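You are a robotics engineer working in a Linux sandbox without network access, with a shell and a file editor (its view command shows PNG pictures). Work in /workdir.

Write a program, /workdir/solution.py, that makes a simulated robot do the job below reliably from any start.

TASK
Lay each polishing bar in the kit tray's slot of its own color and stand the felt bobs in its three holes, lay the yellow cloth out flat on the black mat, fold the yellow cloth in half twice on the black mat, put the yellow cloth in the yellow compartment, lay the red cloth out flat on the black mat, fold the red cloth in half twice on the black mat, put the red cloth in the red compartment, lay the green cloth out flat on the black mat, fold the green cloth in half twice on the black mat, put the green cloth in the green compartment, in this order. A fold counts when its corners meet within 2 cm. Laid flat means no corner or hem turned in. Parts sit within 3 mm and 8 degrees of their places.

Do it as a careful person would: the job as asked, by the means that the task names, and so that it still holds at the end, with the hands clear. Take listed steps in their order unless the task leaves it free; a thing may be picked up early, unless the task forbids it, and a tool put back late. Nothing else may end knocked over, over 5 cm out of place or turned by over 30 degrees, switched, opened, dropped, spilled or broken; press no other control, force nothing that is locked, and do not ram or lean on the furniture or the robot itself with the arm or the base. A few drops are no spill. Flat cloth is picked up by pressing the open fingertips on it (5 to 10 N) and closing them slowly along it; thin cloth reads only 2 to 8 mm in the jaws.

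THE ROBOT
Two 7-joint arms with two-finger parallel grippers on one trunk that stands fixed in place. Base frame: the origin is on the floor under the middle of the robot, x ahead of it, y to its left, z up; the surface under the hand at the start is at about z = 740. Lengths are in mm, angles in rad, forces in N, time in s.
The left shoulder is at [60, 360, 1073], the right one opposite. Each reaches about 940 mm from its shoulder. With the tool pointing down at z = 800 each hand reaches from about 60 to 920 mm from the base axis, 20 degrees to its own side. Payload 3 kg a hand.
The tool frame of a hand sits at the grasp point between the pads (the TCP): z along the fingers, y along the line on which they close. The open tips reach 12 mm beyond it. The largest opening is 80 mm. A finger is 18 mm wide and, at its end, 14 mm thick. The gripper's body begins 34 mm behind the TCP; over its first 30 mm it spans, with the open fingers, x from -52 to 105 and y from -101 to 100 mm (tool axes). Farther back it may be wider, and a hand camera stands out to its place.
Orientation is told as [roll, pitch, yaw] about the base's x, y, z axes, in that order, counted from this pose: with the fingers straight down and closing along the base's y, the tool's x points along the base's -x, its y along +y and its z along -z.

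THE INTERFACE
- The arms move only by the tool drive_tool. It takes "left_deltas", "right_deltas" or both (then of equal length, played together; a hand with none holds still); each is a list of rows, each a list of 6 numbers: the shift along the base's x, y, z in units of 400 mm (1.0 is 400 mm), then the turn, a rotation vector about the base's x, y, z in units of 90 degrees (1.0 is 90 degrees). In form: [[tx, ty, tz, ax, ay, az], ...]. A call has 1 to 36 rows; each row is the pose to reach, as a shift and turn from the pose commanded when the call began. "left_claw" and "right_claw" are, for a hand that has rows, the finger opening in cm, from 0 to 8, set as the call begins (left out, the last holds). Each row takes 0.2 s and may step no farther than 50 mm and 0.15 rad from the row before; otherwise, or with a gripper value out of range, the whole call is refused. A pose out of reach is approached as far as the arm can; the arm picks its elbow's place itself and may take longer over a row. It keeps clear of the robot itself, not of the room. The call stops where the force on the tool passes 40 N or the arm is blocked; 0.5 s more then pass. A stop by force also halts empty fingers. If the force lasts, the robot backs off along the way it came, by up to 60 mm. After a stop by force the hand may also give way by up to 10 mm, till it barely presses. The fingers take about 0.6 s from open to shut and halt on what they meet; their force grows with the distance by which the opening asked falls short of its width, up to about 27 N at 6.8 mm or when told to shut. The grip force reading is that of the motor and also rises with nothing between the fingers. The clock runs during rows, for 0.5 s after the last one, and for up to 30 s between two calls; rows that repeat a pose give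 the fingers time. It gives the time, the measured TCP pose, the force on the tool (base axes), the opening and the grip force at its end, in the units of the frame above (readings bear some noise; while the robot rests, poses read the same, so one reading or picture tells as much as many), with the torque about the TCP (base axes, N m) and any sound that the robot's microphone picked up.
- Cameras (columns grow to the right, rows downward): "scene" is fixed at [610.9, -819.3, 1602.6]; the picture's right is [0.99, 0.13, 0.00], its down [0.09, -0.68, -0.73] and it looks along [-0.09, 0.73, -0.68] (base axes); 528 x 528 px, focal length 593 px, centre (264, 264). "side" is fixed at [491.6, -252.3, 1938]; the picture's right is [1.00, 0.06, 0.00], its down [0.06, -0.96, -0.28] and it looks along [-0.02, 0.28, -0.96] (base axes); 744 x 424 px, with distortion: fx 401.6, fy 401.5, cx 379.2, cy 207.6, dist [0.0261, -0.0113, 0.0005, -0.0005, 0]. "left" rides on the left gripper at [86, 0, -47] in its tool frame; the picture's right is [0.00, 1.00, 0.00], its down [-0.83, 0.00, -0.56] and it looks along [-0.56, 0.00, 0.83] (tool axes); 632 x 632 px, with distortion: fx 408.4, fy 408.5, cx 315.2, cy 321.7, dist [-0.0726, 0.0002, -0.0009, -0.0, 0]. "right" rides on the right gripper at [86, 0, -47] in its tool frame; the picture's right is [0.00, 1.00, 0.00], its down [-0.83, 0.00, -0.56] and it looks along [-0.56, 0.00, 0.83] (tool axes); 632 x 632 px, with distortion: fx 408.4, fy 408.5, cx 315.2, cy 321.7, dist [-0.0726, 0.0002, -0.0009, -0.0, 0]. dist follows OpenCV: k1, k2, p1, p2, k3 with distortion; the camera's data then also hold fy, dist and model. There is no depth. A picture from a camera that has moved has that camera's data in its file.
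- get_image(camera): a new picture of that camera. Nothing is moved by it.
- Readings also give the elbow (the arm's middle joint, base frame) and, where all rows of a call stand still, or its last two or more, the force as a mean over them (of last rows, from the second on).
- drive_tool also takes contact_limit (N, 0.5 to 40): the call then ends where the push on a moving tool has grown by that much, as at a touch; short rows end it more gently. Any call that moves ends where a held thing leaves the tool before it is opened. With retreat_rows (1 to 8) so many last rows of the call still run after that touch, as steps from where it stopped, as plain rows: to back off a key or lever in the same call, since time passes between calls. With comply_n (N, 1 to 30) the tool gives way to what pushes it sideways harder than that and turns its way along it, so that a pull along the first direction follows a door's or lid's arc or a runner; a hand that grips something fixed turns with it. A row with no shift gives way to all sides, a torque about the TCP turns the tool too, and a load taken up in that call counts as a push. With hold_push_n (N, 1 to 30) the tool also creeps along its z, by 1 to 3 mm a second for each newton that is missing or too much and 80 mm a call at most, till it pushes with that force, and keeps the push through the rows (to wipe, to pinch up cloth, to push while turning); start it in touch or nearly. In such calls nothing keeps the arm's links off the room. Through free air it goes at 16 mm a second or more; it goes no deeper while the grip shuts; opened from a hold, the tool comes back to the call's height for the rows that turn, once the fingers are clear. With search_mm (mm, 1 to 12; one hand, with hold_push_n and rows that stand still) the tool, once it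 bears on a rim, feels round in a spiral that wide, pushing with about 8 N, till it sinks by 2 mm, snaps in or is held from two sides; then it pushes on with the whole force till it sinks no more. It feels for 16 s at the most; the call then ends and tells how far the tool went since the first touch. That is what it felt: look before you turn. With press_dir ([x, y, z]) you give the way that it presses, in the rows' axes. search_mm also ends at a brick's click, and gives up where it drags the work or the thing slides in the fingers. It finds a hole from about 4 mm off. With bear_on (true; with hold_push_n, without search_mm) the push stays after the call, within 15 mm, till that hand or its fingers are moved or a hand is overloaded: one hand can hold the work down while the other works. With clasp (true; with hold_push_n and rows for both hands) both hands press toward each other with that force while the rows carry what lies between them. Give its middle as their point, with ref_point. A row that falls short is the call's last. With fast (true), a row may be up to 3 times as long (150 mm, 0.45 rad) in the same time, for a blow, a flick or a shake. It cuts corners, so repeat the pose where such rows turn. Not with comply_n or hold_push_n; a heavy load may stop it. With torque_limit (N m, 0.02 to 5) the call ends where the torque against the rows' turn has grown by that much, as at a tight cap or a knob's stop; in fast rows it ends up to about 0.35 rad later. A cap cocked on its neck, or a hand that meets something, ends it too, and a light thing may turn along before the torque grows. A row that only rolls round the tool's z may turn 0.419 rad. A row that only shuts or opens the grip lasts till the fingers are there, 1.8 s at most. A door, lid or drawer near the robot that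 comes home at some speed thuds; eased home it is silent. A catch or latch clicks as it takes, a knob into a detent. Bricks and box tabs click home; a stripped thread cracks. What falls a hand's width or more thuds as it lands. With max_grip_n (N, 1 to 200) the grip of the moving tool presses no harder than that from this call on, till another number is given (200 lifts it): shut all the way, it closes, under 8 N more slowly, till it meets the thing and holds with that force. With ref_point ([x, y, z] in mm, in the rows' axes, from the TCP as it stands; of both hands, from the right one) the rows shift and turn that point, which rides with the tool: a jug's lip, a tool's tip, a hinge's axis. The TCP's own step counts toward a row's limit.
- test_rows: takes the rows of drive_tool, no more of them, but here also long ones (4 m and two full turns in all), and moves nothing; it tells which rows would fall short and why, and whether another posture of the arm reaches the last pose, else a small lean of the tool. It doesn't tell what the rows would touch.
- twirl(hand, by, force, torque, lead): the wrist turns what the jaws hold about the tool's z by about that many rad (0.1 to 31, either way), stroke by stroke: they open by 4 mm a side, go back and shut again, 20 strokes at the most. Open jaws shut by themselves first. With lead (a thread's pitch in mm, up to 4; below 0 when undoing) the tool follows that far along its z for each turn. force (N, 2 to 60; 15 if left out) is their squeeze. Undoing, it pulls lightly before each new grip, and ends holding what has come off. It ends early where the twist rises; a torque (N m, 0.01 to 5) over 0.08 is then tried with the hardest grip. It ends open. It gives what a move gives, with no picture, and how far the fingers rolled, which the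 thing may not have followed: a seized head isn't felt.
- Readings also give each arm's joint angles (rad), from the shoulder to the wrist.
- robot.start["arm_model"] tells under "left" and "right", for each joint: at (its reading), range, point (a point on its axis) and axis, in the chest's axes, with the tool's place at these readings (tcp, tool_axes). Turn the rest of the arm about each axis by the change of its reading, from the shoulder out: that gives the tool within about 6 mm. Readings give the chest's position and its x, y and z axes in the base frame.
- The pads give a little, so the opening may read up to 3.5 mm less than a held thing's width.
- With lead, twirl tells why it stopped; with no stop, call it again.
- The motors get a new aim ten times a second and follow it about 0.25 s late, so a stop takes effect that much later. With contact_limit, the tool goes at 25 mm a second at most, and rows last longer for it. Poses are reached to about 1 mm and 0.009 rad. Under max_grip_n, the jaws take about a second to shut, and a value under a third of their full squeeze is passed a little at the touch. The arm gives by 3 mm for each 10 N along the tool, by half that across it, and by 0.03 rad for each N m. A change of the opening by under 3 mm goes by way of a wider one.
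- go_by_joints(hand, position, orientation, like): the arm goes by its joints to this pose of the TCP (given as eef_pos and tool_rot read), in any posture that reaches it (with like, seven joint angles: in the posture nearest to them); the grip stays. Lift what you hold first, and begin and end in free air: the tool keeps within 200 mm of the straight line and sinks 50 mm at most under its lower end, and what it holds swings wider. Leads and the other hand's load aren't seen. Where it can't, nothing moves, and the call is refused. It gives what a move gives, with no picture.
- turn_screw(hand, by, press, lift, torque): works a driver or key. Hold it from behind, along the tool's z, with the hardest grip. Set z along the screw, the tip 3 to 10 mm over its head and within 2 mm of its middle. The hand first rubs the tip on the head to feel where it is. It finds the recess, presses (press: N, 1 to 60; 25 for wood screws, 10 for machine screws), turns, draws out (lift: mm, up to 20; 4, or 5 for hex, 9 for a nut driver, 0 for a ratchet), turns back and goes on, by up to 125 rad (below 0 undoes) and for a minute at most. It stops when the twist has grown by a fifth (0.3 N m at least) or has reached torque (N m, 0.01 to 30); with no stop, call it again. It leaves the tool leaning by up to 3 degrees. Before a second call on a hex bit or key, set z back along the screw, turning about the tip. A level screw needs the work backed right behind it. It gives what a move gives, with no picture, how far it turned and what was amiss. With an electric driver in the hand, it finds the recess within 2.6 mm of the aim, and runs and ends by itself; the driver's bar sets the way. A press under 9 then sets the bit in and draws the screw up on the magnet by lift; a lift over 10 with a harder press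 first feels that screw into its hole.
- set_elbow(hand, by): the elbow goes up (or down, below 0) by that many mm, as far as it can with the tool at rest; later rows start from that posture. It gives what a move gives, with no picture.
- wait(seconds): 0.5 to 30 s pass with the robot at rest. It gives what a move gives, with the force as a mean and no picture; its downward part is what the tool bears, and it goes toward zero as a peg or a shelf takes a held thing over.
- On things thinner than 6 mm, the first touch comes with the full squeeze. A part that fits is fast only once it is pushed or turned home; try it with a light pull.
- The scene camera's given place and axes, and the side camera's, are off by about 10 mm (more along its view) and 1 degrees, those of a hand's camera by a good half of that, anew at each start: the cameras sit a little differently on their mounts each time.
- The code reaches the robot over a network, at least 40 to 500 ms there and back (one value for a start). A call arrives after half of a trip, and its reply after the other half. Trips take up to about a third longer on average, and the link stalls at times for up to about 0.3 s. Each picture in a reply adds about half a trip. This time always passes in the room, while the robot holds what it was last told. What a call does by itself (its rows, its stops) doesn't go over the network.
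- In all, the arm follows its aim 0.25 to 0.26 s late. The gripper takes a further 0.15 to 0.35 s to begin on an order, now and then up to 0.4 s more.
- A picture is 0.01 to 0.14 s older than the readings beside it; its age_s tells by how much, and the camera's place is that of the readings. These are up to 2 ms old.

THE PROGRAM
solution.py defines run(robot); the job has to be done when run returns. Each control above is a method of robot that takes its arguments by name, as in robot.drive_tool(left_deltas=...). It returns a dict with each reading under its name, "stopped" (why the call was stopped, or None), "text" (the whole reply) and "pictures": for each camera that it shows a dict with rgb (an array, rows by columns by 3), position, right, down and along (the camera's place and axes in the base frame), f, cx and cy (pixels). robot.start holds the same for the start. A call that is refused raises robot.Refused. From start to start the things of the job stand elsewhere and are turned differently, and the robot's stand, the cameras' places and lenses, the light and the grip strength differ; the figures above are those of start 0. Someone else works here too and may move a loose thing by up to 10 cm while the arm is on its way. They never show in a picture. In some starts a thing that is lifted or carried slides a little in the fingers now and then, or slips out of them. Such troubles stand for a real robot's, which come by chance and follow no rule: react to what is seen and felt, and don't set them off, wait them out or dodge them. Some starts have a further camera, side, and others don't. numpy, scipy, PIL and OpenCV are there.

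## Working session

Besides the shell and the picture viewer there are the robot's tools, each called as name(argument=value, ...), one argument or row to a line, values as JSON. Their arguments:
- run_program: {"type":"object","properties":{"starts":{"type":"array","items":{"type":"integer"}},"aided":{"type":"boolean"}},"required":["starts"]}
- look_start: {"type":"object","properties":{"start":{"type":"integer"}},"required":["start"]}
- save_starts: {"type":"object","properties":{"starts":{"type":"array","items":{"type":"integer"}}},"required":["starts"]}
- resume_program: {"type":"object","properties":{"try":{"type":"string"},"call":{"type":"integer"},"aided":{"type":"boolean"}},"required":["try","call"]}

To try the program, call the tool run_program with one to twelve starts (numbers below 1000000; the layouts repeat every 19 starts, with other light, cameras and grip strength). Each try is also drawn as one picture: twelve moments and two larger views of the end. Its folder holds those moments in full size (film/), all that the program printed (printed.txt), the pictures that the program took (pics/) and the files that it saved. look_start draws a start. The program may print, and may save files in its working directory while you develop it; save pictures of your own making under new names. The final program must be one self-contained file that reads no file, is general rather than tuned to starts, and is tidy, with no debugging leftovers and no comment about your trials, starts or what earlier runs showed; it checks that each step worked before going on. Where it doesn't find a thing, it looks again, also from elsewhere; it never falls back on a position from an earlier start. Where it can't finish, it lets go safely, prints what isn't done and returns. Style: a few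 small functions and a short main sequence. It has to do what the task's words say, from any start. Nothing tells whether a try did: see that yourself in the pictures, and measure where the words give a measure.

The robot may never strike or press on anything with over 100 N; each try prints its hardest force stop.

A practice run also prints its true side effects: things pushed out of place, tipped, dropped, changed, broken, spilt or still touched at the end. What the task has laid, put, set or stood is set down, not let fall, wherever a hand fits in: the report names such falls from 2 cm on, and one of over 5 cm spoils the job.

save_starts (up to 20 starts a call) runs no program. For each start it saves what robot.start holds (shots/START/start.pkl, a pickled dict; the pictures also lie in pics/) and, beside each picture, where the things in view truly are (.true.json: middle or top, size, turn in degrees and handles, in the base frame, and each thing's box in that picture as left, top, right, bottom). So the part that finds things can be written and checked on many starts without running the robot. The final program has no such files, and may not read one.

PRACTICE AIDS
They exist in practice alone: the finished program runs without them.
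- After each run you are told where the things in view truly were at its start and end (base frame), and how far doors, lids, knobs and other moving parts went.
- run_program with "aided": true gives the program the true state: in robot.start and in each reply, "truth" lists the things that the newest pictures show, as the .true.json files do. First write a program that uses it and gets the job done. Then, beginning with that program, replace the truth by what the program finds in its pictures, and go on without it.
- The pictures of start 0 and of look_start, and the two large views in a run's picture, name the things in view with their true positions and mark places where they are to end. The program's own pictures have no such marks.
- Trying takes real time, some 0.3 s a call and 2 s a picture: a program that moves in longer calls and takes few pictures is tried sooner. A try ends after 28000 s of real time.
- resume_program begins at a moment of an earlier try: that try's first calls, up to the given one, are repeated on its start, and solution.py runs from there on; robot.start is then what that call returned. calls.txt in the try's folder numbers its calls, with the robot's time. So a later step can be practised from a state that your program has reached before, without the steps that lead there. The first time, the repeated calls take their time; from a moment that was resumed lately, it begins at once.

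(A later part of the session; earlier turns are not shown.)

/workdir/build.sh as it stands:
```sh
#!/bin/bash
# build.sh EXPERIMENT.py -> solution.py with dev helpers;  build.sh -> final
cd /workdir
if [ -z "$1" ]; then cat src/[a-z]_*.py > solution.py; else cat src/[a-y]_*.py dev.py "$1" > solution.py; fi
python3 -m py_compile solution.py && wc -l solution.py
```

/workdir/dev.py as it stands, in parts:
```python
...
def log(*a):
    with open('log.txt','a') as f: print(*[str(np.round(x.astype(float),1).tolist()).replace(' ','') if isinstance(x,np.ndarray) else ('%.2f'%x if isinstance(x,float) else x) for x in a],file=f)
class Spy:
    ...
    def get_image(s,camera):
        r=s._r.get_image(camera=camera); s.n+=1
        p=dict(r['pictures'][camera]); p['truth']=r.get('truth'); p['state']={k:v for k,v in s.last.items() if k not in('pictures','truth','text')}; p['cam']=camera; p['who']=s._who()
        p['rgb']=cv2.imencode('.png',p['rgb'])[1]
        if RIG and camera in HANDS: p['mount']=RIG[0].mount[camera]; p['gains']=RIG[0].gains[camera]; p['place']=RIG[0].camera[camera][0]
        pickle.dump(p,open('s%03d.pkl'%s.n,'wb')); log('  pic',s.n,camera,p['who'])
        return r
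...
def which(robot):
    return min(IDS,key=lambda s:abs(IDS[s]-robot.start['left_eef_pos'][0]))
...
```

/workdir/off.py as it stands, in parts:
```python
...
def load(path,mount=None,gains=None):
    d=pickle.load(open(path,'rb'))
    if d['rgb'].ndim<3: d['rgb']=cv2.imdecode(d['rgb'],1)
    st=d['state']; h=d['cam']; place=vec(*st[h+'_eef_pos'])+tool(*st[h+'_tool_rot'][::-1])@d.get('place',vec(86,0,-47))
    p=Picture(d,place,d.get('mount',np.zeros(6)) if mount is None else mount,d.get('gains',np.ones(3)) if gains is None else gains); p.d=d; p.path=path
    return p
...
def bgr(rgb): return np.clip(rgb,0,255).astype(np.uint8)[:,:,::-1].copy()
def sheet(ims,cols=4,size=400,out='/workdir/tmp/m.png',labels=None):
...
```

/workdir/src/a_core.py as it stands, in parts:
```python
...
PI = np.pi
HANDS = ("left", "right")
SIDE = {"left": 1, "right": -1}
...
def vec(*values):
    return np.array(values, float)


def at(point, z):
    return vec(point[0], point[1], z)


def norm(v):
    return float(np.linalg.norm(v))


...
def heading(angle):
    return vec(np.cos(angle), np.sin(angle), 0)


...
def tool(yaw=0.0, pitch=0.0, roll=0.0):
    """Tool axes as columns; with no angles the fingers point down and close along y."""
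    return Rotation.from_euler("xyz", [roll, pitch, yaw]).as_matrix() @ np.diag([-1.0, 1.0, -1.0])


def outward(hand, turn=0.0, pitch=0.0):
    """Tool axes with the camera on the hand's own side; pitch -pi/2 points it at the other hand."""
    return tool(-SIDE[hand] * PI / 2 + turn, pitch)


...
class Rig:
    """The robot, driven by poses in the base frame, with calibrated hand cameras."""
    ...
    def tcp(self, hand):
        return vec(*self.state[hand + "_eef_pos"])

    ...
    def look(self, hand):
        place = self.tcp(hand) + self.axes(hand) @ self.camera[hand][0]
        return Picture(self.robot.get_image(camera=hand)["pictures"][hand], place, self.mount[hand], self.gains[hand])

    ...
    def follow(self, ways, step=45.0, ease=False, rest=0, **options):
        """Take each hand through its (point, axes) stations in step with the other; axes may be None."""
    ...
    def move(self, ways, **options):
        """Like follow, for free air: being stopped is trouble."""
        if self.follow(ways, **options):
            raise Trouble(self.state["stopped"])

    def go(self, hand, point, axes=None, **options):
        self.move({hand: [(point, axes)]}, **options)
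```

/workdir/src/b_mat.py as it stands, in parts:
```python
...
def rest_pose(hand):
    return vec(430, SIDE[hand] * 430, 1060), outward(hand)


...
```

View /workdir/tmp/m.png

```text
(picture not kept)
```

```bash
cd /workdir; grep -hE "pinch n4" runs/011_start9/log.txt | tail -4 | cut -c1-150; cat > exp/e4.py <<'E'
def run(robot):
    robot=Spy(robot); rig=Rig(robot); w=which(robot)
    try:
        rig.move({hand: [(at(rig.tcp(hand), 1060), None), rest_pose(hand)] for hand in HANDS}, jaws=40)
        turn=(0,-PI/2,-PI/4,PI/2)[w%4]
        for tilt in (0,.15,.3):
            for span in (200,130,110,95,80):
                goal={h:(vec(480,130,860)+SIDE[h]*span/2*heading(PI/2+turn),outward(h,turn,-tilt)) for h in HANDS}
                st=rig.follow({h:[goal[h]] for h in HANDS},rest=1)
                log('NEAR turn %.2f tilt %.2f span %d'%(turn,tilt,span),'got %.0f'%norm(rig.tcp('left')-rig.tcp('right')),[round(norm(rig.tcp(h)-goal[h][0]),1) for h in HANDS],st)
                if span==110 and tilt==.15: rig.look('left'); robot.get_image(camera='scene')
        rig.move({h:[(vec(480,130+SIDE[h]*200,900),outward(h))] for h in HANDS})
        rig.move({'left':[(vec(480,330,900),outward('left',0,.6-PI/2))],'right':[(vec(480,80,1000),outward('right'))]}); rig.look('left')
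        rig.go('right',vec(480,80,1000),tool(0)); rig.look('left')
    except Exception: log(traceback.format_exc())
E
./build.sh exp/e4.py
```

```text
t276 spread/open_up/pinch n4 l[461.8,136.3,757.2] F[0,1,3] w39.9 g0 
t303 spread/open_up/pinch n4 r[395.2,172.2,757.3] F[0,-1,6] w40.2 g0 
t340 spread/pinch n4 l[537.3,241.2,757.0] F[-2,0,6] w40.4 g0 r[543.9,48.2,756.9] F[0,0,6] w40.1 g0 
t378 spread/pinch n4 l[575.4,231.8,758.5] F[-1,1,4] w40.2 g0 r[552.9,40.4,757.2] F[-3,-2,7] w40.1 g1 
653 solution.py
```

run_program(
  starts=[0,1,2,3],
  aided=true,
)

```text
start 0: the program ran to its end; ended at 28 s after 23 calls; force stops 0; side effects: none; picture: runs/012_start0/film.png
truly, at the start (base frame, mm): felt bob middle [728.0, -94.0, 772.0], turned -62.0 degrees; felt bob middle [747.0, -129.0, 772.0], turned -62.0 degrees; felt bob middle [766.0, -165.0, 772.0], turned -62.0 degrees; white polishing bar middle [732.0, 62.0, 752.0], turned -96.0 degrees; brown polishing bar middle [690.0, 1.0, 752.0], turned -97.0 degrees; blue polishing bar middle [714.0, 140.0, 752.0], turned -94.0 degrees; yellow cloth middle [430.0, 384.0, 755.0]; black mat top [480.0, 130.0, 743.0], turned -90.0 degrees; yellow compartment top [427.0, -122.0, 746.0], turned -90.0 degrees; red cloth middle [602.0, 380.0, 753.0]; red compartment top [427.0, -288.0, 746.0], turned -90.0 degrees; green cloth middle [716.0, 236.0, 755.0]; green compartment top [593.0, -288.0, 746.0], turned -90.0 degrees; cream impeller middle [385.0, -550.0, 746.0], turned -76.0 degrees; hose tail middle [560.0, -545.0, 776.0], turned -90.0 degrees; cream impeller middle [467.0, -550.0, 746.0], turned -68.0 degrees
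truly, at the end (base frame, mm): felt bob middle [728.0, -94.0, 772.0], turned -62.0 degrees; felt bob middle [747.0, -129.0, 772.0], turned -62.0 degrees; felt bob middle [766.0, -165.0, 772.0], turned -62.0 degrees; white polishing bar middle [732.0, 62.0, 752.0], turned -96.0 degrees; brown polishing bar middle [690.0, 1.0, 752.0], turned -97.0 degrees; blue polishing bar middle [714.0, 140.0, 752.0], turned -94.0 degrees; yellow cloth middle [430.0, 384.0, 755.0]; black mat top [480.0, 130.0, 743.0], turned -90.0 degrees; yellow compartment top [427.0, -122.0, 746.0], turned -90.0 degrees; red cloth middle [602.0, 380.0, 753.0]; red compartment top [427.0, -288.0, 746.0], turned -90.0 degrees; green cloth middle [716.0, 236.0, 755.0]; green compartment top [593.0, -288.0, 746.0], turned -90.0 degrees; polishing kit tray middle [510.0, -205.0, 757.0], turned -90.0 degrees; narrow drilled block middle [747.0, -129.0, 751.0], turned -62.0 degrees

start 1: the program ran to its end; ended at 32 s after 23 calls; force stops 0; side effects: none; picture: runs/012_start1/film.png
truly, at the start (base frame, mm): felt bob middle [761.0, -102.0, 772.0], turned -120.0 degrees; felt bob middle [741.0, -137.0, 772.0], turned -120.0 degrees; felt bob middle [721.0, -172.0, 772.0], turned -120.0 degrees; white polishing bar middle [714.0, 56.0, 752.0], turned -87.0 degrees; brown polishing bar middle [690.0, -2.0, 752.0], turned -92.0 degrees; blue polishing bar middle [722.0, 137.0, 752.0], turned -81.0 degrees; yellow cloth middle [430.0, 384.0, 755.0]; black mat top [480.0, 130.0, 743.0], turned -90.0 degrees; yellow compartment top [427.0, -122.0, 746.0], turned -90.0 degrees; red cloth middle [602.0, 380.0, 753.0]; red compartment top [427.0, -288.0, 746.0], turned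 -90.0 degrees; green cloth middle [716.0, 236.0, 755.0]; green compartment top [593.0, -288.0, 746.0], turned -90.0 degrees; narrow drilled block middle [741.0, -137.0, 751.0], turned -120.0 degrees; polishing kit tray middle [510.0, -205.0, 757.0], turned -90.0 degrees; red poppet middle [560.0, -489.0, 765.0], turned -90.0 degrees
truly, at the end (base frame, mm): felt bob middle [761.0, -102.0, 772.0], turned -120.0 degrees; felt bob middle [741.0, -137.0, 772.0], turned -120.0 degrees; felt bob middle [721.0, -172.0, 772.0], turned -120.0 degrees; white polishing bar middle [714.0, 56.0, 752.0], turned -87.0 degrees; brown polishing bar middle [690.0, -2.0, 752.0], turned -92.0 degrees; blue polishing bar middle [722.0, 137.0, 752.0], turned -81.0 degrees; yellow cloth middle [430.0, 384.0, 755.0]; black mat top [480.0, 130.0, 743.0], turned -90.0 degrees; yellow compartment top [427.0, -122.0, 746.0], turned -90.0 degrees; red cloth middle [602.0, 380.0, 753.0]; red compartment top [427.0, -288.0, 746.0], turned -90.0 degrees; green cloth middle [716.0, 236.0, 755.0]; green compartment top [593.0, -288.0, 746.0], turned -90.0 degrees; polishing kit tray middle [510.0, -205.0, 757.0], turned -90.0 degrees; narrow drilled block middle [741.0, -137.0, 751.0], turned -120.0 degrees

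start 2: the program ran to its end; ended at 29 s after 23 calls; force stops 0; side effects: none; picture: runs/012_start2/film.png
truly, at the start (base frame, mm): felt bob middle [797.0, 0.0, 772.0], turned -66.0 degrees; felt bob middle [813.0, -37.0, 772.0], turned -66.0 degrees; felt bob middle [830.0, -73.0, 772.0], turned -66.0 degrees; white polishing bar middle [690.0, 58.0, 752.0], turned -87.0 degrees; brown polishing bar middle [701.0, 0.0, 752.0], turned -83.0 degrees; blue polishing bar middle [736.0, 131.0, 752.0], turned -77.0 degrees; yellow cloth middle [430.0, 384.0, 755.0]; black mat top [480.0, 130.0, 743.0], turned -90.0 degrees; yellow compartment top [427.0, -122.0, 746.0], turned -90.0 degrees; red cloth middle [602.0, 380.0, 753.0]; red compartment top [427.0, -288.0, 746.0], turned -90.0 degrees; green cloth middle [716.0, 236.0, 755.0]; green compartment top [593.0, -288.0, 746.0], turned -90.0 degrees; cream impeller middle [385.0, -550.0, 746.0], turned -76.0 degrees; hose tail middle [560.0, -545.0, 776.0], turned -90.0 degrees; cream impeller middle [467.0, -550.0, 746.0], turned -68.0 degrees
truly, at the end (base frame, mm): felt bob middle [797.0, 0.0, 772.0], turned -66.0 degrees; felt bob middle [813.0, -37.0, 772.0], turned -66.0 degrees; felt bob middle [830.0, -73.0, 772.0], turned -66.0 degrees; white polishing bar middle [690.0, 58.0, 752.0], turned -87.0 degrees; brown polishing bar middle [701.0, 0.0, 752.0], turned -83.0 degrees; blue polishing bar middle [736.0, 131.0, 752.0], turned -77.0 degrees; yellow cloth middle [430.0, 384.0, 755.0]; black mat top [480.0, 130.0, 743.0], turned -90.0 degrees; yellow compartment top [427.0, -122.0, 746.0], turned -90.0 degrees; red cloth middle [602.0, 380.0, 753.0]; red compartment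 top [427.0, -288.0, 746.0], turned -90.0 degrees; green cloth middle [716.0, 236.0, 755.0]; green compartment top [593.0, -288.0, 746.0], turned -90.0 degrees; polishing kit tray middle [510.0, -205.0, 757.0], turned -90.0 degrees; narrow drilled block middle [813.0, -37.0, 751.0], turned -66.0 degrees

start 3: the program ran to its end; ended at 32 s after 23 calls; force stops 0; side effects: none; picture: runs/012_start3/film.png
truly, at the start (base frame, mm): felt bob middle [727.0, -130.0, 772.0], turned -59.0 degrees; felt bob middle [748.0, -164.0, 772.0], turned -59.0 degrees; felt bob middle [768.0, -198.0, 772.0], turned -59.0 degrees; white polishing bar middle [680.0, 59.0, 752.0], turned -82.0 degrees; brown polishing bar middle [712.0, 5.0, 752.0], turned -87.0 degrees; blue polishing bar middle [692.0, 132.0, 752.0], turned -108.0 degrees; yellow cloth middle [430.0, 384.0, 755.0]; black mat top [480.0, 130.0, 743.0], turned -90.0 degrees; yellow compartment top [427.0, -122.0, 746.0], turned -90.0 degrees; red cloth middle [602.0, 380.0, 753.0]; red compartment top [427.0, -288.0, 746.0], turned -90.0 degrees; green cloth middle [716.0, 236.0, 755.0]; green compartment top [593.0, -288.0, 746.0], turned -90.0 degrees; polishing kit tray middle [510.0, -205.0, 757.0], turned -90.0 degrees; narrow drilled block middle [748.0, -164.0, 751.0], turned -59.0 degrees; red poppet middle [560.0, -489.0, 765.0], turned -90.0 degrees
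truly, at the end (base frame, mm): felt bob middle [727.0, -130.0, 772.0], turned -59.0 degrees; felt bob middle [748.0, -164.0, 772.0], turned -59.0 degrees; felt bob middle [768.0, -198.0, 772.0], turned -59.0 degrees; white polishing bar middle [680.0, 59.0, 752.0], turned -82.0 degrees; brown polishing bar middle [712.0, 5.0, 752.0], turned -87.0 degrees; blue polishing bar middle [692.0, 132.0, 752.0], turned -108.0 degrees; yellow cloth middle [430.0, 384.0, 755.0]; black mat top [480.0, 130.0, 743.0], turned -90.0 degrees; yellow compartment top [427.0, -122.0, 746.0], turned -90.0 degrees; red cloth middle [602.0, 380.0, 753.0]; red compartment top [427.0, -288.0, 746.0], turned -90.0 degrees; green cloth middle [716.0, 236.0, 755.0]; green compartment top [593.0, -288.0, 746.0], turned -90.0 degrees; polishing kit tray middle [510.0, -205.0, 757.0], turned -90.0 degrees; narrow drilled block middle [748.0, -164.0, 751.0], turned -59.0 degrees
```

```bash
cd /workdir; for s in 0 1 2 3; do grep -h NEAR runs/012_start$s/log.txt | cut -c6-110 | paste - - - - - | sed 's/turn [-0-9.]* tilt [0-9.]* span//2g'; done; grep -h " n[0-9]" runs/012_start1/log.txt | sed -n 4,6p | cut -c1-330; cat > tmp/v21.py <<'E'
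from off import *
ims=[]
for r,k in (('012_start0',2),('012_start1',2),('012_start0',3),('012_start0',4)):
    d=pickle.load(open('runs/%s/s%03d.pkl'%(r,k),'rb')); im=bgr(cv2.imdecode(d['rgb'],1)*1.2)
    if k>2: im=np.ascontiguousarray(im[::-1,::-1][:400,116:516])
    ims.append(im)
sheet(ims,2,640)
E
./py tmp/v21.py
```

```text
turn 0.00 tilt 0.00 span 200 got 199 [2.2, 3.5] None	 130 got 129 [0.7, 0.7] None	 110 got 110 [0.2, 1.5] None	 95 got 103 [3.4, 5.3] None	 80 got 103 [10.7, 12.3] stopped in row 1 (left hand): the arm was blocked (hand 
turn 0.00 tilt 0.15 span 200 got 199 [1.7, 2.1] None	 130 got 130 [1.7, 1.9] None	 110 got 110 [1.2, 1.6] None	 95 got 95 [0.5, 1.2] None	 80 got 88 [4.7, 3.7] None
turn 0.00 tilt 0.30 span 200 got 193 [4.0, 3.7] None	 130 got 130 [0.6, 1.6] None	 110 got 111 [1.0, 1.3] None	 95 got 96 [0.5, 1.2] None	 80 got 81 [0.5, 0.6] None
turn -1.57 tilt 0.00 span 200 got 198 [1.1, 2.5] None	 130 got 197 [34.5, 32.5] stopped in row 1 (left hand): the arm was blocked (arm	 110 got 197 [44.5, 42.5] stopped in row 1 (left hand): the arm was blocked (arm	 95 got 197 [52.0, 50.1] stopped in row 1 (left hand): the arm was blocked (arm 	 80 got 197 [59.5, 57.5] stopped in row 1 (left hand): the arm was blocked (arm 
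turn -1.57 tilt 0.15 span 200 got 201 [0.7, 0.8] None	 130 got 128 [2.0, 1.6] None	 110 got 129 [9.6, 9.1] stopped in row 1 (left hand): the arm was blocked (arm n	 95 got 129 [17.0, 16.6] stopped in row 1 (left hand): the arm was blocked (arm 	 80 got 128 [24.5, 24.0] stopped in row 1 (left hand): the arm was blocked (arm 
turn -1.57 tilt 0.30 span 200 got 201 [1.6, 1.4] None	 130 got 129 [1.1, 0.5] None	 110 got 111 [1.1, 1.2] None	 95 got 95 [1.1, 0.5] None	 80 got 80 [0.3, 0.7] None
turn -0.79 tilt 0.00 span 200 got 199 [2.1, 1.4] None	 130 got 128 [2.2, 2.6] None	 110 got 112 [1.8, 1.5] None	 95 got 103 [5.2, 3.1] None	 80 got 103 [11.1, 11.7] None
turn -0.79 tilt 0.15 span 200 got 190 [6.4, 4.5] None	 130 got 131 [0.9, 1.1] None	 110 got 109 [1.0, 0.9] None	 95 got 95 [0.8, 1.0] None	 80 got 88 [5.5, 2.9] None
turn -0.79 tilt 0.30 span 200 got 193 [4.7, 3.0] None	 130 got 128 [1.8, 2.3] None	 110 got 110 [0.8, 1.3] None	 95 got 96 [0.7, 1.0] None	 80 got 79 [1.1, 1.8] None
turn 1.57 tilt 0.00 span 200 got 199 [2.0, 5.0] None	 130 got 200 [33.5, 36.3] stopped in row 2 (left hand): the arm was blocked (arm 	 110 got 197 [42.8, 43.8] stopped in row 2 (left hand): the arm was blocked (arm 	 95 got 172 [41.8, 35.2] None	 80 got 172 [49.6, 42.6] stopped in row 1 (left hand): the arm was blocked (arm n
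turn 1.57 tilt 0.15 span 200 got 199 [0.4, 1.9] None	 130 got 130 [1.6, 1.6] None	 110 got 116 [5.0, 1.8] None	 95 got 116 [12.3, 8.5] stopped in row 1 (left hand): the arm was blocked (arm ne	 80 got 116 [19.8, 15.8] stopped in row 1 (left hand): the arm was blocked (arm n
turn 1.57 tilt 0.30 span 200 got 200 [1.1, 0.9] None	 130 got 128 [2.0, 1.7] None	 110 got 111 [0.7, 0.8] None	 95 got 95 [1.4, 0.3] None	 80 got 80 [1.3, 1.0] None
t10  n2 l[579.5,129.1,859.4] F[0,0,1] w40.0 g0 r[382.5,128.6,858.9] F[0,0,-1] w40.0 g0 stopped in row 1 (left hand): the arm was blocked (arm near the other arm); the commanded pose is no left hand out of reach, approached as far as the arm can: row 1 (row 1: the arm would meet the other arm; short by 34.0 mm and 0.0 rad) right 
t11  n3 l[579.5,129.2,859.3] F[0,0,0] w40.0 g0 r[382.4,128.6,859.0] F[0,0,0] w40.0 g0 stopped in row 1 (left hand): the arm was blocked (arm near the other arm); the commanded pose is no left hand out of reach, approached as far as the arm can: row 1 (row 1: the arm would meet the other arm; short by 18.0 mm and 0.0 rad) right h
t11  n3 l[579.5,129.2,859.3] F[0,0,0] w40.0 g0 r[382.5,128.6,858.9] F[1,0,0] w40.0 g0 stopped in row 1 (left hand): the arm was blocked (arm near the other arm); the commanded pose is no left hand out of reach, approached as far as the arm can: row 1 (row 1: the arm would meet the other arm; short by 21.0 mm and 0.0 rad) right h
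```

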